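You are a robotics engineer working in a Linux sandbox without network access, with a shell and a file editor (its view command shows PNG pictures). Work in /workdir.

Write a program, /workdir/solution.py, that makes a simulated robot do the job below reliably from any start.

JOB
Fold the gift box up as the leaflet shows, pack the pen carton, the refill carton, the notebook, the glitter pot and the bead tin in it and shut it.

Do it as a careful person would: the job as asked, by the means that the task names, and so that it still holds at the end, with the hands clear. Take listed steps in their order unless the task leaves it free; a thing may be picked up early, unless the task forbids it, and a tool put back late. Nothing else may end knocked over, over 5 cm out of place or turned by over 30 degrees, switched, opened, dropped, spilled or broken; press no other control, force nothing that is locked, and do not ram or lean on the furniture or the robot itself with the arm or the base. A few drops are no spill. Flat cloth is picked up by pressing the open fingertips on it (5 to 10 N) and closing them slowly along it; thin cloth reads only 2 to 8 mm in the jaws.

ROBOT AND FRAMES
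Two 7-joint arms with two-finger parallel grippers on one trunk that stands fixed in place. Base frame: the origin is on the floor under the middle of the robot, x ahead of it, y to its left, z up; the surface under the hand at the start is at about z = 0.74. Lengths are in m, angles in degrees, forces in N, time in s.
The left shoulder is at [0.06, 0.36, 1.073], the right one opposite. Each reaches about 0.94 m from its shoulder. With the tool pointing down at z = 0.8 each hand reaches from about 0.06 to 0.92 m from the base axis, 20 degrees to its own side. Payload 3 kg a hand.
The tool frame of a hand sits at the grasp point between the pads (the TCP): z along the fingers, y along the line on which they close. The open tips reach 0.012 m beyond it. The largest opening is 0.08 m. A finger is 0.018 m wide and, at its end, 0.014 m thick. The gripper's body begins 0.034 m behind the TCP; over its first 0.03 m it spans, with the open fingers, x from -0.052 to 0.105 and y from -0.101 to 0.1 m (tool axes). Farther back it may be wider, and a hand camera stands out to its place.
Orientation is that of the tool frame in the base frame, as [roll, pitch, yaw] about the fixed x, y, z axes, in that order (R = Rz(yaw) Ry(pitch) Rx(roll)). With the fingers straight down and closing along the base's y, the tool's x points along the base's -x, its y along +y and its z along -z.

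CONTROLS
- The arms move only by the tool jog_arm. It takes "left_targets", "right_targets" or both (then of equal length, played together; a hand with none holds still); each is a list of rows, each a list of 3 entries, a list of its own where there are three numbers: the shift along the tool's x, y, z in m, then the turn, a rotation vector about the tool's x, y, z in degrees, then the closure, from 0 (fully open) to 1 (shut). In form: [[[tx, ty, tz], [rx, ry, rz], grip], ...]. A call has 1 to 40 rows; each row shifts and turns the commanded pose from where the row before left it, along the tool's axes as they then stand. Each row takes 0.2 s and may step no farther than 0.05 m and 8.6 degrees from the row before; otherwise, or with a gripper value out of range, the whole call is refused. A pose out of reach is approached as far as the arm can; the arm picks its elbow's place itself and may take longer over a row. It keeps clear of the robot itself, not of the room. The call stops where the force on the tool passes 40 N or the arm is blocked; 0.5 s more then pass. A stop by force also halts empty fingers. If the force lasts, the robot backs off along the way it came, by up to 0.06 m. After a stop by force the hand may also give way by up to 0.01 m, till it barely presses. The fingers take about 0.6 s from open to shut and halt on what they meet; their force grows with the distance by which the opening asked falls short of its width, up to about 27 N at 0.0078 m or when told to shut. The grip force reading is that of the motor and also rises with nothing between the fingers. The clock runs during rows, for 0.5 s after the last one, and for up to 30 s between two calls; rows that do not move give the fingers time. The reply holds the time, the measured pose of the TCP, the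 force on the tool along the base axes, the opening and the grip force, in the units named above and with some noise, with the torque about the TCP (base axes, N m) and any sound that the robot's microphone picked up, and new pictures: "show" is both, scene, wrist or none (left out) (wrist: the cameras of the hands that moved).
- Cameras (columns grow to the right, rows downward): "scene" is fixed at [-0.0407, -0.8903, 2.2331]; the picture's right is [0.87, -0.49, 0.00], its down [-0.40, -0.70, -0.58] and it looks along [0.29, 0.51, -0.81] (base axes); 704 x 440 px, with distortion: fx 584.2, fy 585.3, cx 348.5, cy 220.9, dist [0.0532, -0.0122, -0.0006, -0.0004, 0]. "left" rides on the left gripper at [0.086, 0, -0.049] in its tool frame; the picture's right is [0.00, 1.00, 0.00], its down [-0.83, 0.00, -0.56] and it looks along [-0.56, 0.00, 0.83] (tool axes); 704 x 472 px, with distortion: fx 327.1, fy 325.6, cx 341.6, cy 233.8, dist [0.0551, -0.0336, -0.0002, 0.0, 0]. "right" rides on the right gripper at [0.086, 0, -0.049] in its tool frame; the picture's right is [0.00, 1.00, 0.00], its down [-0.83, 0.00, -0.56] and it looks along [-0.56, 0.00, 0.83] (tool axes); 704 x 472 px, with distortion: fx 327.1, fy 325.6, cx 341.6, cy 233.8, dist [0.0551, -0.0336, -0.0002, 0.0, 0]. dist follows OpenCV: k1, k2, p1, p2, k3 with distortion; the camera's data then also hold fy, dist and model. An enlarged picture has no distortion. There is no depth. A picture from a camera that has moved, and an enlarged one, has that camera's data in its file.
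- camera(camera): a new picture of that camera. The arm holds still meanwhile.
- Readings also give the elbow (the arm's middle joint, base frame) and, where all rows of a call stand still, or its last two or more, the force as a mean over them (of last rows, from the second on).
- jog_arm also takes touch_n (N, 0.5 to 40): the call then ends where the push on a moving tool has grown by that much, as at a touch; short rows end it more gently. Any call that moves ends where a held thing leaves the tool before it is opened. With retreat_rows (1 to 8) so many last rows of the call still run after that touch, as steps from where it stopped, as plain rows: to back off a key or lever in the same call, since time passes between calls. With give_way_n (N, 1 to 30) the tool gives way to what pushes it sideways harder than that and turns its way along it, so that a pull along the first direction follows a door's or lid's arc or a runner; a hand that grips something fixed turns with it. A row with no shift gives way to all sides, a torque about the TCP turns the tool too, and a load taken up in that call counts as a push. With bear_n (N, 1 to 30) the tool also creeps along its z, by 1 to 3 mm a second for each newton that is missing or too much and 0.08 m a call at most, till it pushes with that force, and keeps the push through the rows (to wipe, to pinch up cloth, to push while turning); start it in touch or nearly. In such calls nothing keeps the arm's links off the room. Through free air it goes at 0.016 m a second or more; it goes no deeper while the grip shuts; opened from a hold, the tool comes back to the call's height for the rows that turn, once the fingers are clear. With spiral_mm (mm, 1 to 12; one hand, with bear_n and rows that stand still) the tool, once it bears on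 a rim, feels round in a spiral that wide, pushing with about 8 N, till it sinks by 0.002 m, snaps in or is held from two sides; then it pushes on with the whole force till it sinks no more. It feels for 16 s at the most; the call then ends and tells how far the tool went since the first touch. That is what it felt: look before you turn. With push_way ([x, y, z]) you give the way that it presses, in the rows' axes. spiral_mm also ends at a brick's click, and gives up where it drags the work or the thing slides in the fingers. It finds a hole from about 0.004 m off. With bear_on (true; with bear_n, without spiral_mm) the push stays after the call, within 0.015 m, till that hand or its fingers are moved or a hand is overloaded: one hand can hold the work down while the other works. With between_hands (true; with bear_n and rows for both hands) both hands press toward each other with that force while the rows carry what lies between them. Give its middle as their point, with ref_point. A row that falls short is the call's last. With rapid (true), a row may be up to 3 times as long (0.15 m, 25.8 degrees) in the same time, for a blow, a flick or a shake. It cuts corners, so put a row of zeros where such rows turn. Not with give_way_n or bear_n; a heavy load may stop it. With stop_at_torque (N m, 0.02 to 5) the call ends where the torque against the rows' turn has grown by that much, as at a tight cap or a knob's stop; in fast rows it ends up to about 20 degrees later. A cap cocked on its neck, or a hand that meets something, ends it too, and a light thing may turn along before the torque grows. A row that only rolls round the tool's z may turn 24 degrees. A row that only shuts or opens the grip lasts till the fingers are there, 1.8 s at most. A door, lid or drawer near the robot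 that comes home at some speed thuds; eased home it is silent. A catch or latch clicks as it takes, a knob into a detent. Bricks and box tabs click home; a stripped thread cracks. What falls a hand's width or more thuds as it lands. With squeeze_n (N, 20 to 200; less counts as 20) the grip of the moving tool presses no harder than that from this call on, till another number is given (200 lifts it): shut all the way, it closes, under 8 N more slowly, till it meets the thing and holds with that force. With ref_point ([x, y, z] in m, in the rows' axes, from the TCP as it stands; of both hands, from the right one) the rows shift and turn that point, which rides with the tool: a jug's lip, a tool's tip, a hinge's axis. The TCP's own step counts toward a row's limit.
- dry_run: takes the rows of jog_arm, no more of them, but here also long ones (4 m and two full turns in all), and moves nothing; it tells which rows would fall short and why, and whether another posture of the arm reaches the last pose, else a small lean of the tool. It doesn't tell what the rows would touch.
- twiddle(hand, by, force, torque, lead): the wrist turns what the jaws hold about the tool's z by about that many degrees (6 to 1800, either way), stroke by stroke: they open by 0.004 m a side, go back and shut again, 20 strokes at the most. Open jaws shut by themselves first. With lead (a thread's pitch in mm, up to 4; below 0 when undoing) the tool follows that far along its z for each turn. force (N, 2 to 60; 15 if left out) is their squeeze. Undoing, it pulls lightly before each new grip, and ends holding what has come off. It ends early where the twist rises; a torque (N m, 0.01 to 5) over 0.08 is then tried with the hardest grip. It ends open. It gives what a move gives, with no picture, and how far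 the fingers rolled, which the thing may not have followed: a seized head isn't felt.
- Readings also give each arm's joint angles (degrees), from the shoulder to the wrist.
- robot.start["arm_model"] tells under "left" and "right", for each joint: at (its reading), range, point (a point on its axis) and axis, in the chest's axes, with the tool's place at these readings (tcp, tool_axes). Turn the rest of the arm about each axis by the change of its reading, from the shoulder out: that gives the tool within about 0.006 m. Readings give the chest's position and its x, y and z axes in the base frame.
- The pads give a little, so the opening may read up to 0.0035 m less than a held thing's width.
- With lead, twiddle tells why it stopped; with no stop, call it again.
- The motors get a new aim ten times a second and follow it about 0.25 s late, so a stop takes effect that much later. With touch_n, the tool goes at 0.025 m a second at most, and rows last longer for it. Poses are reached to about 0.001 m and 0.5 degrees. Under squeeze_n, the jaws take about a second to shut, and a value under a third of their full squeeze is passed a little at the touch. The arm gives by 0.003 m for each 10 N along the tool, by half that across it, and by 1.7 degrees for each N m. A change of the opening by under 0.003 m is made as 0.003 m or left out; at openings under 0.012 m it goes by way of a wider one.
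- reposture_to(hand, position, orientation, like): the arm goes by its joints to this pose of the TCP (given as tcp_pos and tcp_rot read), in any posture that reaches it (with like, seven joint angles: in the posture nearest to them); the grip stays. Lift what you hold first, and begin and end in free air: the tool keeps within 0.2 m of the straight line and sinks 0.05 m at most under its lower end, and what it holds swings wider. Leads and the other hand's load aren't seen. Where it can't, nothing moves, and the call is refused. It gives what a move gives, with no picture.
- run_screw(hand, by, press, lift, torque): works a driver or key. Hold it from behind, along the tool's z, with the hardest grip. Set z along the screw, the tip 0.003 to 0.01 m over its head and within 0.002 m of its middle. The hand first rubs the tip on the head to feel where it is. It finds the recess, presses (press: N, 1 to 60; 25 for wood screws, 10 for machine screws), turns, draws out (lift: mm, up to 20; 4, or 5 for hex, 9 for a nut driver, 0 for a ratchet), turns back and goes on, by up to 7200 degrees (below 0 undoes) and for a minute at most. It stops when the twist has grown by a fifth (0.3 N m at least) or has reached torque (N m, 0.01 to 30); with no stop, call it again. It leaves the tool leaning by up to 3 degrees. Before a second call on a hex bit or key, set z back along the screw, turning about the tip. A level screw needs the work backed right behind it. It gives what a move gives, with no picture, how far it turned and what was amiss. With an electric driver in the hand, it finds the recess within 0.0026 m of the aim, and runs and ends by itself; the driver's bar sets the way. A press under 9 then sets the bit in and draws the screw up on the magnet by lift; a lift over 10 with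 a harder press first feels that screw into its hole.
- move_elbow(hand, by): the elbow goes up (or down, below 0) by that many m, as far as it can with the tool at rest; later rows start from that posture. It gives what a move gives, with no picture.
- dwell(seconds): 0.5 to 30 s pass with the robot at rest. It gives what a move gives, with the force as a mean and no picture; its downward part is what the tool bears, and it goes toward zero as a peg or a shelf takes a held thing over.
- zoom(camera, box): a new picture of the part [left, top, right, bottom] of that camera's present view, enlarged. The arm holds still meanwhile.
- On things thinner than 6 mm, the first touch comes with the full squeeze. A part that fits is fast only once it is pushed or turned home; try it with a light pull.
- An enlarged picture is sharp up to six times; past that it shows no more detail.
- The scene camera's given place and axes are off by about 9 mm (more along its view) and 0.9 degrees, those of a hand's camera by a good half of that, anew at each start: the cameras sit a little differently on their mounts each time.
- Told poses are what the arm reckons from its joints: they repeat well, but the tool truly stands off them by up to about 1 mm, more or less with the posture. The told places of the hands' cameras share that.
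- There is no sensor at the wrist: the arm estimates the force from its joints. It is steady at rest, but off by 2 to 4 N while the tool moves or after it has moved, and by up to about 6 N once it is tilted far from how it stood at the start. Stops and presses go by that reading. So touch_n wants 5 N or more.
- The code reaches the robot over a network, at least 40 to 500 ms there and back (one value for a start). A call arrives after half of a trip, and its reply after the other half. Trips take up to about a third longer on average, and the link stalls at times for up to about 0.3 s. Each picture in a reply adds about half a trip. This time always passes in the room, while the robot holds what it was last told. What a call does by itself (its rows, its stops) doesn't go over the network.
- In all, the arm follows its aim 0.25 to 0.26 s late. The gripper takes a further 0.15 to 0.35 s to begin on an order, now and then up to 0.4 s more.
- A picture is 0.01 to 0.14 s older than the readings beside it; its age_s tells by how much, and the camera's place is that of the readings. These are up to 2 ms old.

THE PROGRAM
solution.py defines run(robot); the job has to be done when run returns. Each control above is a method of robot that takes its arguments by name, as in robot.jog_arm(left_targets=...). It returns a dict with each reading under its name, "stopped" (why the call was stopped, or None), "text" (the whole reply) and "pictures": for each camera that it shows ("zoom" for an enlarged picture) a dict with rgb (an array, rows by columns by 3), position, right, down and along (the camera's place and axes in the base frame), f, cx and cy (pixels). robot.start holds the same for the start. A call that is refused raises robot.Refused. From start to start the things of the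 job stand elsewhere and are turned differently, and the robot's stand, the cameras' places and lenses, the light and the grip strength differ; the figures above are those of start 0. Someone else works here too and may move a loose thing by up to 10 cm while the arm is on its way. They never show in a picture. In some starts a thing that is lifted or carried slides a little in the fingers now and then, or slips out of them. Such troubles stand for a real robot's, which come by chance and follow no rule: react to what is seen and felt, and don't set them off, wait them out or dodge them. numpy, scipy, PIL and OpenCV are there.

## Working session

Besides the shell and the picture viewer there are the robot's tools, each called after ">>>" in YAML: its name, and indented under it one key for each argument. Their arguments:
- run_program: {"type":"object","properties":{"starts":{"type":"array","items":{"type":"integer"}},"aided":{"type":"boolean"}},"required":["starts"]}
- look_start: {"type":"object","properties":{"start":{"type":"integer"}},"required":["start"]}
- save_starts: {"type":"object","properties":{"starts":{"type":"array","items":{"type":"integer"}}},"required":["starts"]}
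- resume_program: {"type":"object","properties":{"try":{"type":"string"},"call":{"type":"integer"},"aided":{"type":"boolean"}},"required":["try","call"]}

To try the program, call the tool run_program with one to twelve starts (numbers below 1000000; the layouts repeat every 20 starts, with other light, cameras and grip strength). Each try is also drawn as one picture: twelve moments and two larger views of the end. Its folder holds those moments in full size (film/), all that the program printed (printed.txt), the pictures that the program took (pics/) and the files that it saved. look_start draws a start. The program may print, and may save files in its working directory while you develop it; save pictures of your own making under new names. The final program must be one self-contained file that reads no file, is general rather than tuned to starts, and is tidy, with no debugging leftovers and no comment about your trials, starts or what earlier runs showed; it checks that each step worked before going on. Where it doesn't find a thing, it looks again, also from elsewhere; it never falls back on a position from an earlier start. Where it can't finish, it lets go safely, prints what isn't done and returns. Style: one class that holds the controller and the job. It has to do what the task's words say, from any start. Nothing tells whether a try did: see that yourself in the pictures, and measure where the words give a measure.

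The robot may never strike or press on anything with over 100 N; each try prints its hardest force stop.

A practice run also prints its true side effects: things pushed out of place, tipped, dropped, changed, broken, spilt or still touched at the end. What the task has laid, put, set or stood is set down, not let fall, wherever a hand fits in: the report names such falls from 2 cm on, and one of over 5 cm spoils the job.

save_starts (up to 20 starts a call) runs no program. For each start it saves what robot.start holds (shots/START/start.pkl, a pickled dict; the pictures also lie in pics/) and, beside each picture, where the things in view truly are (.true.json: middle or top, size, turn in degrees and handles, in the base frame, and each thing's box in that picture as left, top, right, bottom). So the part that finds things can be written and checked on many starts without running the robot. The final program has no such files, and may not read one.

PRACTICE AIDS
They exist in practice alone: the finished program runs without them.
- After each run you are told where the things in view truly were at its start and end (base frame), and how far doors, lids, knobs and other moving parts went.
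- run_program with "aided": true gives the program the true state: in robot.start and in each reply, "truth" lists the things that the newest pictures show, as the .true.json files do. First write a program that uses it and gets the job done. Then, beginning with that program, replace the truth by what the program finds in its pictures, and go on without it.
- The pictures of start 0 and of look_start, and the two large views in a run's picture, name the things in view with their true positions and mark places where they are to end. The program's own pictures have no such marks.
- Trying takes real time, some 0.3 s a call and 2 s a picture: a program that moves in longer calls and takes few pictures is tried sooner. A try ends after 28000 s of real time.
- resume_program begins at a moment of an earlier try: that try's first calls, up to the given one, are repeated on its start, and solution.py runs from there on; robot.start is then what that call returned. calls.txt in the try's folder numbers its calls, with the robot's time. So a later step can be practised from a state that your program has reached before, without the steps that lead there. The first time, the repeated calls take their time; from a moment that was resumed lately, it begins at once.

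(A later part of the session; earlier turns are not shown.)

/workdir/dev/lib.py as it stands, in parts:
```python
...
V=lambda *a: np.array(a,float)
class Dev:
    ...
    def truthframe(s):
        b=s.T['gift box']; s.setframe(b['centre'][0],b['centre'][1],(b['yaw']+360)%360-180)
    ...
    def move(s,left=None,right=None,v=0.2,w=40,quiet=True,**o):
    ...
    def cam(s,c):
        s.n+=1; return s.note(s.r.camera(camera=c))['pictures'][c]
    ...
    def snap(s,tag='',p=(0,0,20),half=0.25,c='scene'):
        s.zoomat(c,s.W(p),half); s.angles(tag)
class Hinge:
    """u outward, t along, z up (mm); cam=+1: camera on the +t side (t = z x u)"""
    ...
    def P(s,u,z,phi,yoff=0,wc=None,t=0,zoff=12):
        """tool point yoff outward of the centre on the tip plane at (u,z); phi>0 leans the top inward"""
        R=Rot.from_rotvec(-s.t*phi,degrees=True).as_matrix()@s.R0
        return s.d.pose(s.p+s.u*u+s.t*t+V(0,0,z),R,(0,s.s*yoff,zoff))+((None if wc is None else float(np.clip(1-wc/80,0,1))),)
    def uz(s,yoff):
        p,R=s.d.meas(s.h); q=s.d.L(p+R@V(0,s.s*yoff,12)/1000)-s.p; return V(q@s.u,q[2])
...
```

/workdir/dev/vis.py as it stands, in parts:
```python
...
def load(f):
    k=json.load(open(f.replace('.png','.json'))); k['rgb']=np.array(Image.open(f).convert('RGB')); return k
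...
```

```bash
cd /workdir; cat dev/vis.py; cat > tmp/lay.py <<'EOF'
import json,glob,numpy as np,pickle
for s in range(20):
    T={}
    for c in('scene','left','right'):
        j=json.load(open(f'shots/{s}/pics/000_{c}.true.json'))
        if s==0 and c=='scene': print(type(j), (j if isinstance(j,list) else list(j.values())[0])[0])
        for x in (j if isinstance(j,list) else j['things']): T[x['name']]=x
    b=T['gift box']; c=np.array(b['centre'][:2]); yaw=(b['yaw']+360)%360-180
    Ls=np.array([0.06,0.36]); Rs=np.array([0.06,-0.36])
    it=[np.array(T[n]['centre'][:2]) for n in('pen carton','refill carton','notebook','glitter pot','bead tin') if n in T]
    bd=T['order board']; lf=T.get('gift box leaflet')
    print(s,'box',c.round(2),round(yaw),'dL %.2f dR %.2f'%(np.linalg.norm(c-Ls),np.linalg.norm(c-Rs)),'| board',np.round(bd['centre'][:2],2),round(bd['yaw']),'items maxL %.2f maxR %.2f'%(max(np.linalg.norm(i-Ls) for i in it),max(np.linalg.norm(i-Rs) for i in it)),len(it),'| leaf',np.round(lf['centre'][:2],2) if lf else None, round(lf['yaw']) if lf else None)
EOF
python3 tmp/lay.py; python3 -c "import mujoco" 
```

```text
import json,numpy as np,cv2
from PIL import Image
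def load(f):
    k=json.load(open(f.replace('.png','.json'))); k['rgb']=np.array(Image.open(f).convert('RGB')); return k
def proj(k,P):
    d=np.asarray(P,float)-np.array(k['position']); z=d@np.array(k['along'])
    x=d@np.array(k['right'])/z; y=d@np.array(k['down'])/z
    if k.get('dist'):
        k1,k2,p1,p2,k3=k['dist']; r2=x*x+y*y; f=1+k1*r2+k2*r2*r2+k3*r2**3
        x,y=x*f+2*p1*x*y+p2*(r2+2*x*x),y*f+p1*(r2+2*y*y)+2*p2*x*y
    return np.stack([k['cx']+k['f']*x,k['cy']+k.get('fy',k['f'])*y],-1)
def rect(k,o,yaw,X,Y,z,res):
    """image rows: X increasing downward, cols: Y increasing right"""
    a=np.radians(yaw); xs=np.arange(X[0],X[1],res); ys=np.arange(Y[0],Y[1],res)
    xx,yy=np.meshgrid(xs,ys,indexing='ij')
    P=np.stack([o[0]+(np.cos(a)*xx-np.sin(a)*yy)/1000,o[1]+(np.sin(a)*xx+np.cos(a)*yy)/1000,np.full_like(xx,z)],-1)
    uv=proj(k,P).astype(np.float32)
    return cv2.remap(k['rgb'],uv[...,0],uv[...,1],cv2.INTER_CUBIC)
def grid(im,X,Y,res,step=20):
    im=im.copy()
    for x in range(int(X[0]),int(X[1]),step):
        r=int((x-X[0])/res); cv2.putText(im,str(x),(0,r+4),0,0.35,(0,0,255))
        for y in range(int(Y[0]),int(Y[1]),step):
            c=int((y-Y[0])/res); cv2.circle(im,(c,r),1,(0,0,255),-1)
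    for y in range(int(Y[0]),int(Y[1]),step): cv2.putText(im,str(y),(int((y-Y[0])/res)-12,10),0,0.35,(0,0,255))
    return imTraceback (most recent call last):
  File "/workdir/tmp/lay.py", line 6, in <module>
    if s==0 and c=='scene': print(type(j), (j if isinstance(j,list) else list(j.values())[0])[0])
                                           ~~~~~~~~~~~~~~~~~~~~~~~~~~~~~~~~~~~~~~~~~~~~~~~~~~^^^
TypeError: 'float' object is not subscriptable
```

```bash
cd /workdir; sed -i '/if s==0 and c/d' tmp/lay.py; python3 -c "
import json; j=json.load(open('shots/0/pics/000_scene.true.json')); print(j.keys()); print(j['things'][:3])"; python3 tmp/lay.py
```

```text
dict_keys(['time_s', 'things'])
[{'name': 'gift box', 'centre': [0.577, -0.106, 0.741], 'size': [0.183, 0.193, 0.003], 'yaw': 148.0, 'tilt': 0, 'foot_top_z': [0.74, 0.743], 'box': [372, 218, 434, 275]}, {'name': 'pen carton', 'centre': [0.563, 0.401, 0.768], 'size': [0.148, 0.024, 0.02], 'yaw': -28.0, 'tilt': 0, 'foot_top_z': [0.758, 0.778], 'box': [300, 130, 324, 140]}, {'name': 'gift box inside', 'top': [0.576, -0.107, 0.743], 'size': [0.156, 0.156], 'yaw': 148.0}]
0 box [ 0.58 -0.11] -32 dL 0.70 dR 0.58 | board [0.52 0.31] -26 items maxL 0.50 maxR 0.91 5 | leaf [ 0.89 -0.07] -95
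1 box [ 0.48 -0.15] 0 dL 0.66 dR 0.47 | board [0.43 0.22] -83 items maxL 0.49 maxR 0.76 5 | leaf [ 0.71 -0.21] -93
2 box [ 0.55 -0.03] -14 dL 0.63 dR 0.60 | board [0.53 0.32] -60 items maxL 0.56 maxR 0.93 5 | leaf None None
3 box [ 0.53 -0.17] -6 dL 0.71 dR 0.51 | board [0.6  0.23] 101 items maxL 0.63 maxR 0.90 5 | leaf [ 0.84 -0.17] -92
4 box [ 0.48 -0.22] 20 dL 0.71 dR 0.44 | board [0.47 0.15] -61 items maxL 0.53 maxR 0.75 5 | leaf [ 0.81 -0.05] -103
5 box [ 0.57 -0.15] -14 dL 0.72 dR 0.55 | board [0.56 0.32] 130 items maxL 0.57 maxR 0.95 5 | leaf None None
6 box [ 0.49 -0.17] 16 dL 0.69 dR 0.47 | board [0.6  0.26] -158 items maxL 0.61 maxR 0.89 5 | leaf None None
7 box [ 0.59 -0.21] -8 dL 0.78 dR 0.55 | board [0.53 0.27] 140 items maxL 0.54 maxR 0.88 5 | leaf None None
8 box [ 0.53 -0.11] -16 dL 0.66 dR 0.53 | board [0.44 0.32] -22 items maxL 0.42 maxR 0.89 5 | leaf [ 0.83 -0.06] -102
9 box [ 0.52 -0.04] 21 dL 0.61 dR 0.56 | board [0.47 0.33] -92 items maxL 0.51 maxR 0.86 5 | leaf None None
10 box [ 0.58 -0.2 ] -2 dL 0.76 dR 0.54 | board [0.59 0.24] -169 items maxL 0.59 maxR 0.87 5 | leaf [ 0.9 -0.2] -90Traceback (most recent call last):
  File "/workdir/tmp/lay.py", line 10, in <module>
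    bd=T['order board']; lf=T.get('gift box leaflet')
       ~^^^^^^^^^^^^^^^
KeyError: 'order board'
```

```bash
cd /workdir; cat > tmp/lay.py <<'EOF'
import json,glob,numpy as np,pickle
for s in range(10,20):
    T={}
    for c in('scene','left','right'):
        for x in json.load(open(f'shots/{s}/pics/000_{c}.true.json'))['things']: T[x['name']]=x
    b=T['gift box']; c=np.array(b['centre'][:2]); yaw=(b['yaw']+360)%360-180
    Ls=np.array([0.06,0.36]); Rs=np.array([0.06,-0.36])
    it=[np.array(T[n]['centre'][:2]) for n in('pen carton','refill carton','notebook','glitter pot','bead tin') if n in T] or [Ls]
    bd=T.get('order board'); lf=T.get('gift box leaflet')
    print(s,'box',c.round(2),round(yaw),'dL %.2f dR %.2f'%(np.linalg.norm(c-Ls),np.linalg.norm(c-Rs)),'| board',bd and (np.round(bd['centre'][:2],2),round(bd['yaw'])),'items maxL %.2f maxR %.2f'%(max(np.linalg.norm(i-Ls) for i in it),max(np.linalg.norm(i-Rs) for i in it)),len(it),'| leaf',np.round(lf['centre'][:2],2) if lf else None, round(lf['yaw']) if lf else None)
EOF
python3 tmp/lay.py; python3 -c "import mujoco"; ls pics tmp | head -60
```

```text
10 box [ 0.58 -0.2 ] -2 dL 0.76 dR 0.54 | board (array([0.59, 0.24]), -169) items maxL 0.59 maxR 0.87 5 | leaf [ 0.9 -0.2] -90
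11 box [ 0.56 -0.07] 11 dL 0.66 dR 0.58 | board None items maxL 0.76 maxR 1.03 5 | leaf None None
12 box [ 0.65 -0.12] -22 dL 0.76 dR 0.63 | board None items maxL 0.79 maxR 1.07 5 | leaf None None
13 box [ 0.58 -0.04] -32 dL 0.66 dR 0.61 | board None items maxL 0.66 maxR 1.04 5 | leaf None None
14 box [ 0.67 -0.15] -9 dL 0.79 dR 0.64 | board (array([0.71, 0.25]), 90) items maxL 0.75 maxR 0.99 5 | leaf None None
15 box [ 0.41 -0.13] 12 dL 0.60 dR 0.42 | board (array([0.54, 0.2 ]), 99) items maxL 0.58 maxR 0.84 5 | leaf [ 0.7  -0.22] -85
16 box [ 0.46 -0.15] -7 dL 0.65 dR 0.46 | board (array([0.54, 0.23]), -88) items maxL 0.59 maxR 0.83 5 | leaf None None
17 box [ 0.55 -0.16] 17 dL 0.72 dR 0.53 | board (array([0.49, 0.28]), 162) items maxL 0.49 maxR 0.86 5 | leaf [ 0.86 -0.06] -83
18 box [ 0.6  -0.16] -17 dL 0.75 dR 0.58 | board None items maxL 0.65 maxR 0.89 5 | leaf None None
19 box [ 0.36 -0.16] 6 dL 0.60 dR 0.36 | board (array([0.54, 0.18]), 98) items maxL 0.58 maxR 0.83 5 | leaf [ 0.7  -0.29] -84
pics:

tmp:
lay.py
m.png
mont.py
run.py
```

```bash
cd /workdir; cat > dev/f6.py <<'EOF'
def U(a): return V(np.cos(np.radians(a)),np.sin(np.radians(a)))
def N(a): return U(a+90)
def edge(L,th): return V(0,1.45)+L*U(th)-1.45*N(th)
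def loaded(H,tip,phi,wc,F=(0,0),at=None,M=0,t=0):
    F=V(*F); tcp=tip+12*N(phi); at=tip if at is None else at
    dp=0.15*(F@U(phi))*U(phi)+0.35*(F@N(phi))*N(phi)
    r=(at-tcp)/1000; dphi=1.7*(r[0]*F[1]-r[1]*F[0]+M)
    return H.P(*(tcp+dp),phi+dphi,0,wc,t=t,zoff=0)
def foot(ub,phi):
    if phi<5.7: return V(ub,2.9)
    return V(ub-13,2.9)+13*U(phi)+1.3*-N(phi)
def leanmax(w): return min(31,np.degrees(np.arctan2(44.7,88-w/2))-3)
def stroke(L,th0,thmax,span=75):
    E=edge(L,th0); phi=-np.degrees(1.7/span) if E[1]<12 else 0.
    while True:
        ub=(E@U(phi)-span-foot(0,phi)@U(phi))/U(phi)[0]; h=(E-foot(ub,phi))@N(phi)
        if h<=26 or phi>30: break
        phi+=0.25
    ub=max(ub,-L-2); plan=[]; w=(E-foot(ub,phi))@U(phi)
    for th in np.arange(th0,thmax+0.01,0.25):
        if th<90+phi:
            E=edge(L,th)
            while (E-foot(ub,phi))@N(phi)>h and phi<leanmax(w): phi+=0.05
            if phi>leanmax(w):
                if th-phi<48: break
                phi=leanmax(w)
            w=(E-foot(ub,phi))@U(phi)
        else:
            phi=min(phi+0.1,leanmax(w))
            w=(edge(0,th)-foot(ub,phi))@N(th)/(U(phi)@N(th))
            r=(foot(ub,phi)+w*U(phi)-edge(0,th))@U(th)
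            if th>125 and r<0.5*L or w<5 or (edge(L,th)+2.9*N(th)-foot(ub,phi))@U(phi)<0: break
        plan.append((th,phi,w,ub))
    rows=[plan[0]]
    for q in plan[1:]:
        if abs(q[1]-rows[-1][1])>=1.5 or abs(q[2]-rows[-1][2])>=1.0 or q is plan[-1]: rows.append(q)
    return rows
def lever(H,L,th0,thmax=175,dbg=0,hold=0,span=75,fwant=13,verbose=True):
    d=H.d; mv=lambda way,**o:d.move(**{H.h:way},**o)
    rows=stroke(L,th0,thmax,span); _,ph0,w0,ub=rows[0]; fix=V(0,0,0); log=[]
    low=th0<20; press=24 if low else 18; push=0.38*press if low else 3
    def st(ub,phi,w,wc,V_,up=0,Hh=0,M=0):
        B=foot(ub,phi)+V(0,up)+fix[:2]; return loaded(H,B+w/2*U(phi),phi+fix[2],wc,(-Hh,-V_),B-(13*U(phi) if phi>5.7 else 0),M)
    def feel():
        F=d.B.T@V(*d.last[H.h+'_wrist_force'])-F0; w=d.last[H.h+'_width']*1000; A,B=H.uz(w/2),H.uz(-w/2)
        return F@H.u,F[2],w,np.degrees(np.arctan2(A[1]-B[1],A[0]-B[0]))
    def note(t):
        h,v,w,p=feel(); log.append(f"{t} w{w:.1f} f{d.last[H.h+'_finger_force']:.0f} F{h:.0f},{v:.0f} p{p:.1f} a{ang(d,H.name)}")
    wo=min(80,w0+5)
    mv([st(ub,ph0,wo,wo,0,50),st(ub,ph0,wo,wo,0,6)])
    F0=d.B.T@V(*d.last[H.h+'_wrist_force'])
    mv([st(ub,ph0+0.3,wo,wo,6)],v=0.015)
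    wc=w0-0.7
    mv([st(ub,ph0+0.3,wo,wc,6),st(ub,ph0+0.3,w0+2,wc,6),st(ub,ph0+0.3,w0,wc,6),st(ub,ph0+0.3,w0,wc,6)])
    w=feel()[2]; off=w-w0; fix[0]=H.uz(-w/2)[0]-foot(ub,ph0)[0]
    mv([st(ub,ph0+0.4,w,wc,press*0.8)],v=0.015)
    for k in range(3):
        h,v,w,p=feel()
        if k==0: v+=press*0.2; p-=0.4
        elif abs(v-press)<3 and (abs(p-ph0)<0.15 or not low): break
        fix+=V(0,(v-press)*0.3,(ph0-p)*0.9)
        if k==0 and low:
            mv([st(ub,ph0,w0+off,wc,press,Hh=push)]*2); fix[0]-=2
        mv([st(ub,ph0,w0+off,wc,press,Hh=push)]*2,v=0.005)
    note('press')
    while low and d.last[H.h+'_finger_force']<fwant and wc>w0-10:
        wc-=3.1; fix[0]-=0.4; mv([st(ub,ph0,w0+off-0.4,wc,press,Hh=push)]*3); note('step')
    off=feel()[2]-w0; gap=w0+off-wc
    way=[]; nxt=th0+dbg; done=[]
    for i,(th,phi,w,ub) in enumerate(rows):
        w+=off; M=0.07+0.0017*th
        need=np.interp(th-phi,[25,45,90,120],[3.6,1,0,1]) if low else np.interp(th-phi,[25,45,90,120],[2,0,-1,0.5])
        if rows[min(i+1,len(rows)-1)][2]+off-wc<need: wc=max(0,wc-3.1)
        if low: ub-=0.12*(th-th0)
        way.append(st(ub,phi,w,wc,press,Hh=push,M=M+np.interp(th,[100,160],[0,-0.3])))
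        done.append((th,phi,w,ub,wc,way[-1]))
        if dbg and th>=nxt or i==len(rows)-1:
            r=mv(way+way[-1:],v=0.1,w=20); way=[]; nxt+=dbg
            note(f'[{th:.0f} w{w:.1f}]')
            if r['stopped']: break
    if hold: d.note(d.r.dwell(seconds=hold)); note('held')
    rest=max(0.6*(th-14),th0); k=min(i for i,q in enumerate(done) if q[0]>=min(th,rest+8))
    ub=done[-1][3]
    back=[st(ub,q[1],q[2],q[4],press*0.6,M=0.1) for q in done[k:][::-2]]
    th,phi,w,_,wc,_=done[k]
    mv(back+[st(ub,phi,w,wc,press*0.6),st(ub,phi,w,wc,3)],v=0.1,w=25)
    w2=min(80,w+24)
    mv([st(ub,phi,w,w2,0,1),st(ub,phi,(w+w2)/2,w2,0,2),st(ub,phi,w2,w2,0,3),st(ub+3,phi,w2,w2,0,10)],v=0.1)
    mv([st(ub+14,phi,80,80,0,45),st(ub+14,0,80,80,0,70)])
    print(H.name,th0,'->',ang(d,H.name),d.L(d.T['gift box']['centre']).round()[:2],' | '.join(log) if verbose else '')
FLAPS={'right side':((-91.5,0),(-1,0),1,47.5),'left side':((91.5,0),(1,0),-1,47.5),
 'right lid wing':((-87,-245),(-1,0),1,39.5),'left lid wing':((87,-245),(1,0),-1,39.5),'lid flap':((0,-327.6),(0,-1),-1,40.1),'inner wall':((0,151.2),(0,1),1,45.3)}
def hinge(d,name,hand='right'):
    d.truthframe(); p,u,c,L=FLAPS[name]; return Hinge(d,hand,p,u,c,name),L
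def ang(d,name): return d.T['gift box '+name]['now']
EOF
cat dev/lib.py dev/f6.py > tmp/t.py; cat >> tmp/t.py <<'EOF'
for L in (47.5,39.5):
  for th0 in (0,5,10,15,20,25,30,40,50,60,68,80):
    r=stroke(L,th0,178); print(L,th0,len(r),np.round(r[0],1),np.round(r[-1],1),'rest',round(0.6*(r[-1][0]-14)))
EOF
python3 tmp/t.py
```

```text
47.5 0 22 [  0.   -1.3  75.  -27.5] [ 56.8  30.9  64.3 -27.5] rest 26
47.5 5 22 [  5.   -1.3  75.  -27.6] [ 62.5  30.9  62.3 -27.6] rest 29
47.5 10 23 [ 10.   -1.3  75.  -28.1] [ 69.   31.   59.8 -28.1] rest 33
47.5 15 23 [ 15.    0.   75.  -28.7] [ 73.   30.9  58.3 -28.7] rest 35
47.5 20 53 [ 20.    0.   75.  -29.9] [125.   27.3  23.2 -29.9] rest 67
47.5 25 51 [ 25.    0.   75.  -31.3] [125.   27.5  24.4 -31.3] rest 67
47.5 30 49 [ 30.    0.   75.  -33.1] [125.   27.8  25.9 -33.1] rest 67
47.5 40 44 [ 40.    1.8  75.  -36.9] [125.   28.3  28.9 -36.9] rest 67
47.5 50 58 [ 50.    6.2  75.  -40.2] [160.   25.9  13.7 -40.2] rest 88
47.5 60 62 [ 60.    9.8  75.  -44.6] [167.5  25.2   9.1 -44.6] rest 92
47.5 68 65 [ 68.   11.8  75.  -49. ] [172.   24.7   5.  -49. ] rest 95
47.5 80 59 [ 80.   15.3  68.5 -49.5] [172.   24.7   5.2 -49.5] rest 95
39.5 0 24 [  0.   -1.3  75.  -35.5] [ 69.8  31.   59.5 -35.5] rest 33
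39.5 5 25 [  5.   -1.3  75.  -35.6] [ 76.2  30.9  56.7 -35.6] rest 37
39.5 10 68 [ 10.   -1.3  75.  -36. ] [164.   25.2   9.1 -36. ] rest 90
39.5 15 68 [ 15.   -1.3  75.  -36.7] [165.2  25.1   8.4 -36.7] rest 91
39.5 20 68 [ 20.    0.   75.  -37.4] [167.   24.9   7.2 -37.4] rest 92
39.5 25 68 [ 25.    0.   75.  -38.6] [169.5  24.7   5.2 -38.6] rest 93
39.5 30 68 [ 30.    0.   75.  -40.1] [170.   24.7   5.1 -40.1] rest 94
39.5 40 64 [ 40.    0.   72.7 -41.5] [170.2  24.7   5.3 -41.5] rest 94
39.5 50 60 [ 50.    1.6  68.8 -41.5] [170.2  24.7   5.3 -41.5] rest 94
39.5 60 57 [ 60.    5.5  65.3 -41.5] [170.2  24.7   5.3 -41.5] rest 94
39.5 68 54 [ 68.    8.   61.8 -41.5] [170.2  24.7   5.3 -41.5] rest 94
39.5 80 48 [ 80.   11.1  55.8 -41.5] [170.2  24.7   5.3 -41.5] rest 94
```

```bash
cd /workdir; cat dev/f6.py - <<'EOF' | sh dev/mk.sh
def run(robot):
    d=Dev(robot)
    for name in ('right side','left side','lid flap','right lid wing','left lid wing'):
        for k in range(5):
            H,L=hinge(d,name)
            d.move(right=[H.P(-30,170,0)]); d.cam('right')
            H,L=hinge(d,name); a=ang(d,name)
            if a>85: break
            lever(H,L,max(a,0),dbg=30 if a<20 else 45)
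            d.move(right=[H.P(-30,170,0)])
    d.snap('end',(0,-80,20),0.35)
EOF
```

```text
(no output)
```

>>> run_program:
  starts: [10,8]
  aided: true

```text
start 10: the program ran to its end; ended at 755 s after 346 calls; force stops 23, the hardest at 58 N; side effects: none; picture: runs/030_start10/film.png
truly, at the start (base frame, m): gift box middle [0.576, -0.201, 0.741], turned 178.0 degrees; pen carton middle [0.607, 0.142, 0.768], turned -171.0 degrees; gift box inside top [0.576, -0.203, 0.743], turned 178.0 degrees; refill carton middle [0.606, 0.2, 0.766], turned -168.0 degrees; notebook middle [0.625, 0.298, 0.766], turned -165.0 degrees; glitter pot middle [0.539, 0.256, 0.767], turned -169.0 degrees; bead tin middle [0.524, 0.329, 0.767], turned -169.0 degrees; gift box left side middle [0.692, -0.205, 0.741], turned to 0.0 degrees (shut 90.0, open 0.0); gift box left front ear middle [0.696, -0.083, 0.741], turned to -0.0 degrees (shut 90.0, open 0.0); gift box front wall middle [0.581, -0.08, 0.741], turned to -0.0 degrees (shut 90.0, open 0.0); gift box wall top middle [0.582, -0.053, 0.741], turned to -0.0 degrees (shut 90.0, open 0.0); gift box inner wall middle [0.582, -0.026, 0.741], turned to 0.0 degrees (shut 90.0, open 0.0); gift box leaflet middle [0.902, -0.201, 0.873], turned -90.0 degrees; gift box left back ear middle [0.688, -0.325, 0.741], turned to 0.0 degrees (shut 90.0, open 0.0); gift box back wall middle [0.572, -0.322, 0.741], turned to -0.0 degrees (shut 90.0, open 0.0); order board middle [0.587, 0.245, 0.749], turned -169.0 degrees
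truly, at the end (base frame, m): gift box middle [0.509, -0.137, 0.742], turned 177.0 degrees; pen carton middle [0.607, 0.142, 0.768], turned -171.0 degrees; gift box inside top [0.509, -0.138, 0.743], turned 177.0 degrees; refill carton middle [0.606, 0.2, 0.766], turned -168.0 degrees; notebook middle [0.625, 0.298, 0.766], turned -165.0 degrees; glitter pot middle [0.539, 0.256, 0.767], turned -169.0 degrees; bead tin middle [0.524, 0.329, 0.767], turned -169.0 degrees; gift box left lid wing middle [0.584, -0.38, 0.76], turned to 95.5 degrees (shut 90.0, open 0.0); gift box lid middle [0.499, -0.373, 0.741], turned to 0.0 degrees (shut 90.0, open 0.0); gift box lid flap middle [0.495, -0.465, 0.761], turned to 87.7 degrees (shut 90.0, open 0.0); gift box right lid wing middle [0.414, -0.372, 0.76], turned to 97.5 degrees (shut 90.0, open 0.0); gift box left back ear middle [0.616, -0.262, 0.753], turned to 0.3 degrees (shut 90.0, open 0.0); gift box back wall middle [0.504, -0.257, 0.742], turned to -0.0 degrees (shut 90.0, open 0.0); gift box right back ear middle [0.391, -0.252, 0.752], turned to 0.1 degrees (shut 90.0, open 0.0); gift box left side middle [0.622, -0.142, 0.753], turned to 28.5 degrees (shut 90.0, open 0.0); order board middle [0.587, 0.245, 0.749], turned -169.0 degrees
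truly, parts that move: gift box left side turns from 90 (shut) to 0 (open) degrees: 0 at the start, 0 to 66.3 on the way, 28.5 at the end; gift box left front ear turns from 90 (shut) to 0 (open) degrees: -0 at the start, -0 to 0.3 on the way, 0.2 at the end; gift box front wall turns from 90 (shut) to 0 (open) degrees: -0 at the start, -0 to 0.8 on the way, 0.3 at the end; gift box wall top turns from 90 (shut) to 0 (open) degrees: -0 at the start, -0.1 to -0 on the way, -0 at the end; gift box inner wall turns from 90 (shut) to 0 (open) degrees: 0 at the start, -0.1 to 0 on the way, -0 at the end; gift box left back ear turns from 90 (shut) to 0 (open) degrees: 0 at the start, 0 to 0.7 on the way, 0.3 at the end; gift box back wall turns from 90 (shut) to 0 (open) degrees: -0 at the start, -0.2 to 0.4 on the way, -0 at the end; gift box right side turns from 90 (shut) to 0 (open) degrees: 0 at the start, 0 to 58.4 on the way, 26 at the end
2.9 | step w74.4 f7 F8,24 p-1.4 a2.9 | step w74.1 f15 F8,25 p-1.5 a2.8 | [36 w70.0] w73.2 f0 F0,1 p3.2 a5.1
lid flap 5.1 -> 30.5 [-1. 27.] press w74.0 f0 F4,23 p-1.4 a3.9 | step w73.7 f6 F6,22 p-1.5 a3.9 | step w73.5 f13 F6,22 p-1.1 a4.6 | step w69.7 f12 F6,23 p-1.0 a5.1 | step w66.0 f10 F8,23 p-1.2 a5.2 | [37 w61.6] w59.4 f9 F8,21 p14.8 a33.6 | [65 w52.5] w51.0 f2 F7,23 p26.7 a53.8 | [75 w48.2] w48.0 f2 F10,25 p31.4 a62.6
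  call 246 stopped: stopped in row 18 (right hand): the force on the tool passed its limit at 40 N (the readings are from after the stop); the commanded pose is now the measured one
  call 248 stopped: stopped in row 2 (right hand): the force on the tool passed its limit at 40 N (the readings are from after the stop); the commanded pose is now the measured one
lid flap 30.5 -> 88.0 [1. 7.] press w74.0 f0 F0,16 p0.6 a30.9 | [76 w58.1] w55.0 f0 F1,15 p17.5 a77.3 | [122 w31.4] w29.0 f0 F6,16 p28.8 a124.2 | [166 w7.9] w9.9 f0 F0,3 p26.8 a158.8
right lid wing 0.5 -> 36.0 [14. -1.] press w75.0 f1 F10,24 p-1.4 a0.3 | step w74.7 f10 F11,27 p-1.2 a0.8 | step w74.4 f15 F10,26 p-1.0 a1.3 | [33 w70.9] w69.9 f13 F8,24 p14.8 a33.5 | [62 w62.1] w58.4 f7 F9,25 p28.8 a64.7 | [70 w58.7] w56.0 f1 F9,25 p32.1 a71.2
right lid wing 36.0 -> 97.9 [4. 0.] press w72.4 f0 F8,20 p0.0 a36.0 | [81 w55.0] w51.5 f0 F3,18 p15.7 a87.9 | [127 w30.1] w27.0 f1 F2,18 p27.4 a138.1 | [170 w3.4] w8.3 f0 F8,22 p25.3 a167.8
left lid wing 0.6 -> 12.8 [-9.  0.] press w74.2 f1 F2,22 p-1.4 a0.2 | step w74.0 f7 F2,22 p-1.2 a0.7 | step w73.8 f15 F4,21 p-1.2 a0.6 | [33 w70.2] w68.5 f8 F8,20 p15.2 a33.4 | [62 w61.5] w55.6 f0 F6,18 p28.1 a12.9 | [70 w58.1] w55.6 f0 F5,18 p31.7 a12.8
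left lid wing 12.8 -> 29.5 [-61.   3.] press w74.7 f2 F1,23 p-1.1 a13.6 | step w74.6 f7 F1,22 p-1.4 a13.2 | step w69.0 f3 F-4,24 p-1.5 a14.4 | step w68.6 f10 F-4,26 p-1.5 a14.4 | step w60.7 f5 F-1,25 p-1.3 a15.9 | [46 w54.5] w50.2 f1 F6,19 p14.4 a40.1 | [74 w44.0] w43.3 f8 F7,21 p26.4 a62.4 | [103 w27.9] w29.8 f12 F9,21 p31.8 a44.1 | [135 w10.2] w27.3 f23 F12,28 p28.4 a39.4 | [163 w-4.6] w27.3 f22 F13,34 p26.1 a36.8 | [165 w-5.5] w27.3 f23 F14,34 p26.0 a36.7
left lid wing 29.5 -> 95.5 [-2. -1.] press w74.9 f2 F-4,20 p0.2 a29.5 | [76 w59.0] w58.5 f6 F-4,20 p18.2 a73.0 | [121 w33.1] w30.8 f1 F-1,17 p28.5 a118.6 | [165 w9.7] w7.7 f15 F-1,18 p26.3 a163.8 | [170 w5.0] w7.4 f15 F3,19 p25.9 a163.9
end n 346 box [0. 0. 2.] 0.0 tilt 0 {'left lid wing': 95.5, 'lid flap': 87.7, 'right lid wing': 97.5, 'left side': 28.5}

start 8: the program ran to its end; ended at 592 s after 296 calls; force stops 8, the hardest at 40 N; side effects: none; picture: runs/030_start8/film.png
truly, at the start (base frame, m): gift box middle [0.529, -0.111, 0.741], turned 164.0 degrees; pen carton middle [0.477, 0.421, 0.768], turned -24.0 degrees; gift box inside top [0.529, -0.113, 0.743], turned 164.0 degrees; refill carton middle [0.446, 0.372, 0.766], turned -22.0 degrees; notebook middle [0.376, 0.3, 0.766], turned -18.0 degrees; glitter pot middle [0.472, 0.288, 0.767], turned -22.0 degrees; bead tin middle [0.443, 0.219, 0.767], turned -22.0 degrees; order board middle [0.437, 0.324, 0.749], turned -22.0 degrees; gift box front wall middle [0.563, 0.005, 0.741], turned to -0.0 degrees (shut 90.0, open 0.0); gift box wall top middle [0.571, 0.031, 0.741], turned to -0.0 degrees (shut 90.0, open 0.0); gift box inner wall middle [0.579, 0.057, 0.741], turned to 0.0 degrees (shut 90.0, open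 0.0); gift box left front ear middle [0.675, -0.026, 0.741], turned to -0.0 degrees (shut 90.0, open 0.0); gift box right front ear middle [0.453, 0.039, 0.741], turned to -0.0 degrees (shut 90.0, open 0.0); gift box leaflet middle [0.829, -0.057, 0.873], turned -102.0 degrees; gift box left side middle [0.64, -0.144, 0.741], turned to 0.0 degrees (shut 90.0, open 0.0); gift box right side middle [0.418, -0.078, 0.741], turned to 0.0 degrees (shut 90.0, open 0.0)
truly, at the end (base frame, m): gift box middle [0.533, -0.089, 0.742], turned 166.0 degrees; pen carton middle [0.477, 0.421, 0.768], turned -24.0 degrees; gift box inside top [0.533, -0.091, 0.743], turned 166.0 degrees; refill carton middle [0.446, 0.372, 0.766], turned -22.0 degrees; notebook middle [0.376, 0.3, 0.766], turned -18.0 degrees; glitter pot middle [0.472, 0.288, 0.767], turned -22.0 degrees; bead tin middle [0.443, 0.219, 0.767], turned -22.0 degrees; gift box left lid wing middle [0.559, -0.342, 0.76], turned to 97.7 degrees (shut 90.0, open 0.0); gift box lid middle [0.477, -0.319, 0.741], turned to 0.0 degrees (shut 90.0, open 0.0); gift box lid flap middle [0.456, -0.406, 0.761], turned to 95.3 degrees (shut 90.0, open 0.0); gift box left back ear middle [0.604, -0.23, 0.763], turned to 0.5 degrees (shut 90.0, open 0.0); gift box right lid wing middle [0.392, -0.302, 0.76], turned to 90.3 degrees (shut 90.0, open 0.0); gift box back wall middle [0.505, -0.207, 0.742], turned to -0.0 degrees (shut 90.0, open 0.0); gift box right back ear middle [0.396, -0.18, 0.754], turned to 0.1 degrees (shut 90.0, open 0.0); order board middle [0.437, 0.324, 0.749], turned -22.0 degrees; gift box left side middle [0.632, -0.114, 0.763], turned to 63.5 degrees (shut 90.0, open 0.0)
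truly, parts that move: gift box front wall turns from 90 (shut) to 0 (open) degrees: -0 at the start, -0 to 0.4 on the way, 0.1 at the end; gift box wall top turns from 90 (shut) to 0 (open) degrees: -0 at the start, -0.1 to -0 on the way, -0.1 at the end; gift box inner wall turns from 90 (shut) to 0 (open) degrees: 0 at the start, 0 to 0 on the way, -0 at the end; gift box left front ear turns from 90 (shut) to 0 (open) degrees: -0 at the start, -0 to 0.7 on the way, 0.5 at the end; gift box right front ear turns from 90 (shut) to 0 (open) degrees: -0 at the start, -0 to 0.2 on the way, 0.1 at the end; gift box left side turns from 90 (shut) to 0 (open) degrees: 0 at the start, 0 to 117.8 on the way, 63.5 at the end; gift box right side turns from 90 (shut) to 0 (open) degrees: 0 at the start, 0 to 68 on the way, 31.6 at the end; gift box right back ear turns from 90 (shut) to 0 (open) degrees: 0 at the start, 0 to 0.3 on the way, 0.1 at the end
stop); the commanded pose is now the measured one
left side 25.9 -> 26.1 [-7. -2.] press w74.8 f2 F-3,17 p-0.2 a25.8 | [73 w59.1] w67.9 f0 F-1,2 p1.2 a30.2
left side 26.1 -> 64.4 [-4. -1.] press w74.6 f2 F-2,15 p0.3 a26.1 | [73 w58.9] w56.0 f0 F-1,13 p22.8 a72.4 | [116 w28.3] w27.9 f0 F3,14 p28.8 a112.9 | [125 w24.4] w24.5 f0 F3,15 p28.3 a117.8
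lid flap 0.0 -> 29.8 [ 2. 16.] press w74.3 f0 F6,24 p-1.4 a0.1 | step w74.1 f6 F7,24 p-1.5 a0.2 | step w73.9 f13 F7,24 p-1.5 a0.1 | step w73.5 f21 F9,25 p-1.4 a0.3 | [32 w70.2] w68.7 f8 F10,22 p14.1 a31.2 | [61 w61.5] w58.2 f5 F10,28 p28.2 a61.2 | [68 w58.5] w52.4 f0 F7,21 p31.0 a29.8
  call 197 stopped: stopped in row 2 (right hand): the force on the tool passed its limit at 40 N (the readings are from after the stop); the commanded pose is now the measured one
lid flap 29.8 -> 95.4 [1. 7.] press w74.5 f0 F4,17 p0.3 a29.5 | [76 w58.5] w56.8 f3 F3,20 p18.2 a75.2 | [120 w32.8] w29.7 f0 F1,18 p27.4 a122.8 | [165 w9.3] w7.8 f5 F3,22 p25.5 a165.2 | [170 w4.7] w7.1 f16 F7,24 p25.1 a165.8
right lid wing 0.5 -> 30.3 [12.  1.] press w76.3 f6 F9,24 p-1.5 a0.3 | step w76.2 f11 F8,23 p-1.3 a0.6 | step w75.7 f21 F11,26 p-1.2 a0.9 | [33 w72.2] w71.4 f18 F10,28 p14.9 a34.4 | [62 w63.4] w60.1 f4 F12,26 p28.4 a64.7 | [70 w60.0] w52.8 f0 F7,20 p31.5 a30.3
right lid wing 30.3 -> 99.4 [ 4. -0.] press w72.2 f0 F7,19 p0.3 a33.0 | [76 w56.2] w52.6 f0 F4,18 p17.9 a84.4 | [121 w30.5] w28.0 f1 F3,18 p28.0 a131.1 | [166 w5.9] w0.6 f0 F0,16 p26.1 a171.8 | [170 w2.3] w0.6 f0 F4,19 p25.3 a172.0
left lid wing 1.0 -> 6.1 [-10.   1.] press w75.6 f4 F2,22 p-1.2 a0.3 | step w75.5 f9 F3,23 p-1.1 a0.6 | step w73.4 f12 F5,22 p-0.9 a1.0 | step w72.0 f18 F6,22 p-0.5 a1.8 | [34 w68.4] w60.5 f0 F0,21 p15.0 a6.1 | [62 w59.5] w53.3 f0 F5,16 p28.3 a6.1 | [71 w56.0] w52.6 f0 F6,17 p32.0 a6.1
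left lid wing 6.1 -> 34.2 [-20.   1.] press w75.7 f4 F2,22 p-1.1 a6.9 | step w75.5 f9 F3,24 p-1.1 a8.7 | step w72.0 f8 F6,22 p-0.9 a9.8 | step w69.4 f9 F7,22 p-0.8 a10.1 | step w66.8 f11 F7,22 p-0.6 a10.6 | [39 w62.1] w60.3 f11 F7,21 p15.3 a40.8 | [67 w52.8] w51.2 f5 F7,21 p27.3 a65.0 | [78 w47.8] w47.5 f2 F8,22 p32.1 a74.9
left lid wing 34.2 -> 97.7 [1. 1.] press w75.0 f2 F-4,21 p0.3 a34.2 | [80 w57.6] w56.4 f3 F-2,18 p16.2 a82.2 | [126 w32.6] w31.8 f2 F-1,20 p27.6 a129.2 | [170 w5.6] w2.0 f0 F-1,20 p25.9 a170.8 | [170 w5.1] w1.7 f0 F-2,19 p25.5 a170.9
end n 296 box [0. 0. 2.] 0.0 tilt 0 {'left lid wing': 97.7, 'lid flap': 95.3, 'right lid wing': 90.3, 'left side': 63.5}
```

```bash
cd /workdir; for r in 030_start10 030_start8; do echo == $r; sed 's/(the readings are.*//; s/stopped: stopped//; s/(right hand): the force on the tool passed its limit//' runs/$r/printed.txt | head -c 4800; done
```

```text
== 030_start10
  call 7  in row 2  at 40 N 
  call 11  in row 1  at 40 N 
  call 14  in row 3  at 40 N 
right side 0.0 -> 1.3 [21. -0.] press w74.4 f0 F8,24 p-1.4 a0.4 | step w74.1 f7 F9,24 p-1.4 a0.4 | step w72.4 f0 F-0,0 p-1.4 a1.0 | step w69.3 f10 F1,23 p-1.2 a0.6 | step w67.0 f12 F5,23 p-1.0 a0.9 | [32 w63.5] w74.2 f0 F0,0 p-1.1 a1.3
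  call 33  in row 6  at 40 N 
right side 1.3 -> 2.5 [14.  1.] press w74.4 f0 F9,23 p-1.5 a0.1 | step w74.2 f7 F9,23 p-1.2 a0.4 | step w73.6 f14 F9,23 p-1.4 a0.2 | [34 w69.7] w62.7 f0 F8,21 p17.8 a2.2 | [58 w62.4] w54.9 f0 F7,19 p31.8 a2.3
  call 44  in row 3  at 40 N 
  call 45  in row 17  at 41 N 
  call 46  in row 16  at 41 N 
  call 47  in row 2  at 56 N 
  call 48  in row 2  at 44 N 
  call 49  in row 2  at 46 N 
  call 50  in row 3  at 58 N 
  call 51  in row 3  at 41 N 
  call 52  in row 6  at 41 N 
right side 2.5 -> 4.3 [14. -0.] press w74.4 f0 F0,4 p-1.8 a2.3 | step w71.5 f1 F1,6 p-1.8 a2.6 | step w67.9 f0 F2,6 p-2.0 a2.7 | step w66.2 f0 F3,6 p-2.0 a2.8 | step w72.7 f0 F1,1 p-1.8 a2.7 | [32 w69.2] w69.6 f0 F-0,2 p-1.9 a3.4
  call 69  in row 10  at 40 N 
right side 4.3 -> 4.3 [14.  1.] press w73.1 f0 F9,24 p-1.0 a4.3 | step w72.2 f5 F8,23 p-1.0 a4.4 | step w72.2 f10 F6,22 p-1.0 a4.4 | step w71.1 f15 F6,23 p-1.3 a3.9 | [34 w67.2] w59.9 f0 F-2,2 p9.1 a4.3
right side 4.3 -> 27.1 [16.  1.] press w74.2 f0 F8,22 p-1.2 a3.0 | step w74.0 f7 F7,22 p-1.4 a2.8 | step w73.8 f15 F7,23 p-1.3 a2.9 | [34 w69.9] w66.0 f4 F7,21 p15.9 a29.9 | [62 w61.4] w58.1 f7 F8,26 p32.0 a58.4
  call 102  in row 4  at 40 N 
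left side 0.5 -> 0.4 [-13.   0.] press w74.7 f2 F6,21 p-1.3 a0.5 | step w74.5 f7 F5,22 p-1.4 a0.4 | step w74.4 f15 F6,20 p-1.4 a0.4 | [33 w70.7] w66.0 f0 F7,17 p17.6 a0.1 | [58 w63.5] w61.7 f0 F-1,1 p20.4 a0.3
  call 119  in row 10  at 40 N 
left side 0.4 -> 2.4 [-8.  0.] press w74.4 f0 F2,21 p-1.3 a0.2 | step w74.1 f7 F1,21 p-1.3 a0.2 | step w73.8 f15 F3,21 p-1.3 a0.3 | [33 w70.1] w62.8 f0 F-1,2 p10.3 a2.3
  call 138  in row 10  at 40 N 
left side 2.4 -> 4.0 [-23.  -1.] press w74.2 f1 F-1,21 p-1.6 a2.6 | step w73.5 f6 F1,21 p-1.6 a2.7 | step w73.5 f12 F1,21 p-1.6 a2.7 | step w67.0 f5 F2,21 p-1.3 a3.7 | step w66.8 f12 F4,19 p-1.3 a3.8 | [32 w63.3] w61.7 f0 F-1,4 p10.5 a4.0
  call 156  in row 4  at 40 N 
left side 4.0 -> 14.3 [-20.  -1.] press w74.2 f1 F3,21 p-1.3 a5.2 | step w73.8 f7 F3,21 p-1.4 a5.4 | step w73.6 f15 F3,21 p-1.2 a7.3 | [37 w69.2] w61.5 f7 F4,19 p17.5 a33.2 | [62 w61.3] w58.6 f0 F-2,4 p20.9 a14.3
left side 14.3 -> 28.4 [-27.  -1.] press w73.8 f0 F1,22 p-1.3 a14.5 | step w73.3 f6 F1,22 p-1.3 a14.9 | step w73.1 f13 F1,22 p-1.2 a15.2 | step w67.0 f6 F4,20 p-0.9 a15.8 | step w66.7 f12 F3,21 p-0.7 a16.1 | [45 w60.6] w57.5 f4 F9,18 p16.4 a41.9 | [74 w49.3] w48.8 f7 F10,21 p31.4 a65.5 | [75 w49.0] w48.5 f6 F8,20 p31.9 a66.3
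  call 191  in row 3  at 40 N 
  call 195  in row 10  at 40 N 
lid flap 0.0 -> 3.4 [ 0. 17.] press w74.7 f2 F6,23 p-1.1 a0.1 | step w70.9 f1 F-1,1 p-1.5 a0.3 | step w67.3 f0 F4,21 p-0.9 a0.7 | step w67.1 f7 F3,21 p-0.8 a0.8 | step w67.0 f12 F4,21 p-0.9 a0.7 | [32 w63.7] w61.5 f0 F2,4 p9.8 a3.3
  call 212  in row 6  at 40 N 
lid flap 3.4 -> 5.1 [-1. 12.] press w74.5 f0 F7,24 p-1.3 a2.9 | step w74.4 f7 F8,24 p-1.4 a2.9 | step w74.1 f15 F8,25 p-1.5 a2.8 | [36 w70.0] w73.2 f0 F0,1 p3.2 a5.1
lid flap 5.1 -> 30.5 [-1. 27.] press w74.0 f0 F4,23 p-1.4 a3.9 | step w73.7 f6 F6,22 p-1.5 a3.9 | step w73.5 f13 F6,22 p-1.1 a4.6 | step w69.7 f12 F6,23 p-1.0 a5.1 | step w66.0 f10 F8,23 p-1.2 a5.2 | [37 w61.6] w59.4 f9 F8,21 p14.8 a33.6 | [65 w52.5] w51.0 f2 F7,23 p26.7 a53.8 | [75 w48.2] w48.0 f2 F10,25 p31.4 a62.6
  call 246  in row 18  at 40 N 
  call 248  in row 2  at 40 N 
lid flap 30.5 -> 88.0 [1. 7.] press w74.0 f0 F0,16 p0.6 a30.9 | [76 w58.1] w55.0 f0 F1,15 p17.5 a77.3 | [122 w31.4] w29.0 f0 F6,16 p28.8 a124.2 | [166 w7.9] w9.9 f0 F0,3 p26.8 a158.8
right lid wing 0.5 -> 36.0 [14. -1.] press w75.0 f1 F10,24 p-1.4 a0.3 | step w74.7 f10 F11,27 p-1.2 a0.8 | step w74.4 f15 F10,26 p-1.0 a1.3 | [33 w70.9] w69.9 f13 F8,24 p14.8 a33.5 | [62 w62.1] w58.4 f7 F9,25 p28.8 a64.7 | [70 w58.7] w56.0 f1 F9,25 p32.1 a71.2
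right lid wing 36.0 -> 97.9 [4. 0.] press w72.4 f0 F8,20 p0.0 a36.0 | [81 w55.0] w51.5 f0 F3,18 p15.7 a87.9 | [127 w30.1] w27.0 f1 F2,18 p27.4 a138.1 | [170 w3.4] w8.3 f0 F8,22 p25.3 a167.8
left lid wing 0.6 -> 12.8 [-9.  0.] press w74.2 f1 F2,22 p-1.4 a0.2 | step w74.0 f7 F2,22 p-1.2 a0.7 | step w73.8 f15 F4,21 p-1.2 a0.6 | [33 w70.2] w68.5 f8 F8,20 p15.2 a33.4 | [62 w61.5] w55.6 f0 F6,18 p28.1 a12.9 | [70 w58.1] w55.6 f0 F5,18 p31.7 a12.8
left lid wing 12.8 -> 29.5 [-61.   3.] press w74.7 f2 F1,23 p-1.1 a13.6 | step w74.6 f7 F1,22 p-1.4 a13.2 | step w69.0 f3 F-4,24 p-1.5 a14.4 | step w68.6 f10 F-4,26 p-1.5 a14.4 | step w60.7 f5 F-1,25 p-1.3 a15.9 | [46 w54.5] w50.2 f1 F6,19 p== 030_start8
right side 0.0 -> 0.1 [14. -0.] press w74.8 f0 F7,22 p-1.2 a0.0 | step w74.2 f5 F6,22 p-1.4 a0.2 | step w74.1 f13 F5,22 p-1.4 a0.1 | [32 w70.6] w65.2 f0 F6,19 p17.7 a0.1 | [57 w63.4] w58.9 f0 F7,17 p31.0 a0.1
right side 0.1 -> 0.2 [14.  1.] press w74.5 f0 F8,23 p-1.3 a0.0 | step w74.3 f6 F9,24 p-1.5 a0.0 | step w74.2 f14 F6,21 p-1.5 a0.0 | [33 w70.6] w65.7 f0 F6,19 p17.6 a0.1 | [57 w63.5] w58.0 f0 F7,20 p31.3 a0.2
  call 39  in row 2  at 40 N 
right side 0.2 -> 3.6 [12.  1.] press w74.3 f0 F7,24 p-1.3 a0.0 | step w74.2 f6 F6,24 p-1.3 a0.0 | step w74.1 f13 F6,23 p-1.3 a0.1 | step w73.1 f20 F7,23 p-1.3 a0.1 | [33 w69.5] w62.4 f0 F7,22 p17.7 a3.5 | [57 w62.3] w54.7 f0 F7,20 p31.8 a3.5
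  call 60  in row 13  at 40 N 
right side 3.6 -> 8.6 [16. -0.] press w74.2 f0 F9,22 p-1.2 a2.4 | step w74.1 f6 F9,21 p-1.1 a2.6 | step w74.1 f14 F6,21 p-1.4 a2.1 | [36 w69.8] w69.2 f0 F2,6 p14.2 a8.6
right side 8.6 -> 32.9 [18.  3.] press w74.5 f1 F12,24 p-1.2 a7.9 | step w74.3 f6 F11,23 p-1.2 a7.9 | step w74.1 f13 F8,22 p-1.2 a8.1 | [39 w69.3] w68.5 f17 F11,25 p16.4 a39.4 | [67 w59.7] w58.0 f5 F13,28 p31.9 a68.0
  call 83  in row 6  at 40 N 
  call 93  in row 1  at 40 N 
left side 0.2 -> 0.4 [-21.  -1.] press w74.8 f0 F1,23 p-1.2 a0.1 | step w74.5 f6 F0,23 p-1.3 a0.0 | step w74.3 f12 F4,22 p-1.3 a0.0 | step w68.7 f0 F-0,3 p-1.5 a0.0 | step w65.0 f7 F1,24 p-1.0 a0.0 | [33 w61.4] w55.9 f0 F7,19 p18.3 a0.1 | [57 w54.2] w48.9 f0 F8,19 p31.7 a0.4
  call 115  in row 11  at 40 N 
left side 0.4 -> 2.4 [-15.  -0.] press w73.9 f0 F1,24 p-1.6 a0.4 | step w73.1 f5 F3,24 p-1.4 a0.4 | step w72.9 f11 F4,24 p-1.3 a0.5 | step w68.5 f9 F5,22 p-1.3 a0.9 | step w67.3 f11 F6,22 p-1.0 a1.4 | [33 w63.6] w58.2 f0 F-0,3 p11.2 a2.4
left side 2.4 -> 25.9 [-16.   0.] press w74.1 f0 F2,23 p-1.4 a3.3 | step w73.6 f6 F1,23 p-1.5 a3.3 | step w73.5 f11 F2,23 p-1.4 a3.5 | step w71.0 f13 F6,21 p-1.2 a3.8 | [32 w67.5] w66.8 f11 F9,20 p16.6 a33.2 | [60 w59.3] w57.5 f4 F9,22 p31.5 a56.6
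  call 147  in row 5  at 40 N 
  call 148  in row 3  at 40 N 
left side 25.9 -> 26.1 [-7. -2.] press w74.8 f2 F-3,17 p-0.2 a25.8 | [73 w59.1] w67.9 f0 F-1,2 p1.2 a30.2
left side 26.1 -> 64.4 [-4. -1.] press w74.6 f2 F-2,15 p0.3 a26.1 | [73 w58.9] w56.0 f0 F-1,13 p22.8 a72.4 | [116 w28.3] w27.9 f0 F3,14 p28.8 a112.9 | [125 w24.4] w24.5 f0 F3,15 p28.3 a117.8
lid flap 0.0 -> 29.8 [ 2. 16.] press w74.3 f0 F6,24 p-1.4 a0.1 | step w74.1 f6 F7,24 p-1.5 a0.2 | step w73.9 f13 F7,24 p-1.5 a0.1 | step w73.5 f21 F9,25 p-1.4 a0.3 | [32 w70.2] w68.7 f8 F10,22 p14.1 a31.2 | [61 w61.5] w58.2 f5 F10,28 p28.2 a61.2 | [68 w58.5] w52.4 f0 F7,21 p31.0 a29.8
  call 197  in row 2  at 40 N 
lid flap 29.8 -> 95.4 [1. 7.] press w74.5 f0 F4,17 p0.3 a29.5 | [76 w58.5] w56.8 f3 F3,20 p18.2 a75.2 | [120 w32.8] w29.7 f0 F1,18 p27.4 a122.8 | [165 w9.3] w7.8 f5 F3,22 p25.5 a165.2 | [170 w4.7] w7.1 f16 F7,24 p25.1 a165.8
right lid wing 0.5 -> 30.3 [12.  1.] press w76.3 f6 F9,24 p-1.5 a0.3 | step w76.2 f11 F8,23 p-1.3 a0.6 | step w75.7 f21 F11,26 p-1.2 a0.9 | [33 w72.2] w71.4 f18 F10,28 p14.9 a34.4 | [62 w63.4] w60.1 f4 F12,26 p28.4 a64.7 | [70 w60.0] w52.8 f0 F7,20 p31.5 a30.3
right lid wing 30.3 -> 99.4 [ 4. -0.] press w72.2 f0 F7,19 p0.3 a33.0 | [76 w56.2] w52.6 f0 F4,18 p17.9 a84.4 | [121 w30.5] w28.0 f1 F3,18 p28.0 a131.1 | [166 w5.9] w0.6 f0 F0,16 p26.1 a171.8 | [170 w2.3] w0.6 f0 F4,19 p25.3 a172.0
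left lid wing 1.0 -> 6.1 [-10.   1.] press w75.6 f4 F2,22 p-1.2 a0.3 | step w75.5 f9 F3,23 p-1.1 a0.6 | step w73.4 f12 F5,22 p-0.9 a1.0 | step w72.0 f18 F6,22 p-0.5 a1.8 | [34 w68.4] w60.5 f0 F0,21 p15.0 a6.1 | [62 w59.5] w53.3 f0 F5,16 p28.3 a6.1 | [71 w56.0] w52.6 f0 F6,17 p32.0 a6.1
left lid wing 6.1 -> 34.2 [-20.   1.] press w75.7 f4 F2,22 p-1.1 a6.9 | step w75.5 f9 F3,24 p-1.1 a8.7 | step w72.0 f8 F6,22 p-0.9 a9.8 | step w69.4 f9 F7,22 p-0.8 a10.1 | step w66.8 f11 F7,22 p-0.6 a10.6 | [39 w62.1] w60.3 f11 F7,21 p15.3 a40.8 | [67 w52.8] w51.2 f5 F7,21 p27.3 a65.0 | [78 w47.8] w47.5 f2 F8,22 p32.1 a74.9
left lid wing 34.2 -> 97.7 [1. 1.] press w75.0 f2 F-4,21 p0.3 a34.2 | [80 w57.6] w56.4 f3 F-2,18 p16.2 a82.2 | [126 w32.6] w31.8 f2 F-1,20 p27.6 a129.2 | [170 w5.6] w2.0 f0 F-1,20 p25.9 a170.8 | [170 w5.1] w1.7 f0 F-2,19 p25.5 a170.9
end n 296 box [0. 0. 2.] 0.0 tilt 0 {'left lid wing': 97.7, 'lid flap': 95.3, 'right lid wing': 90.3, 'left side': 63.5}
```

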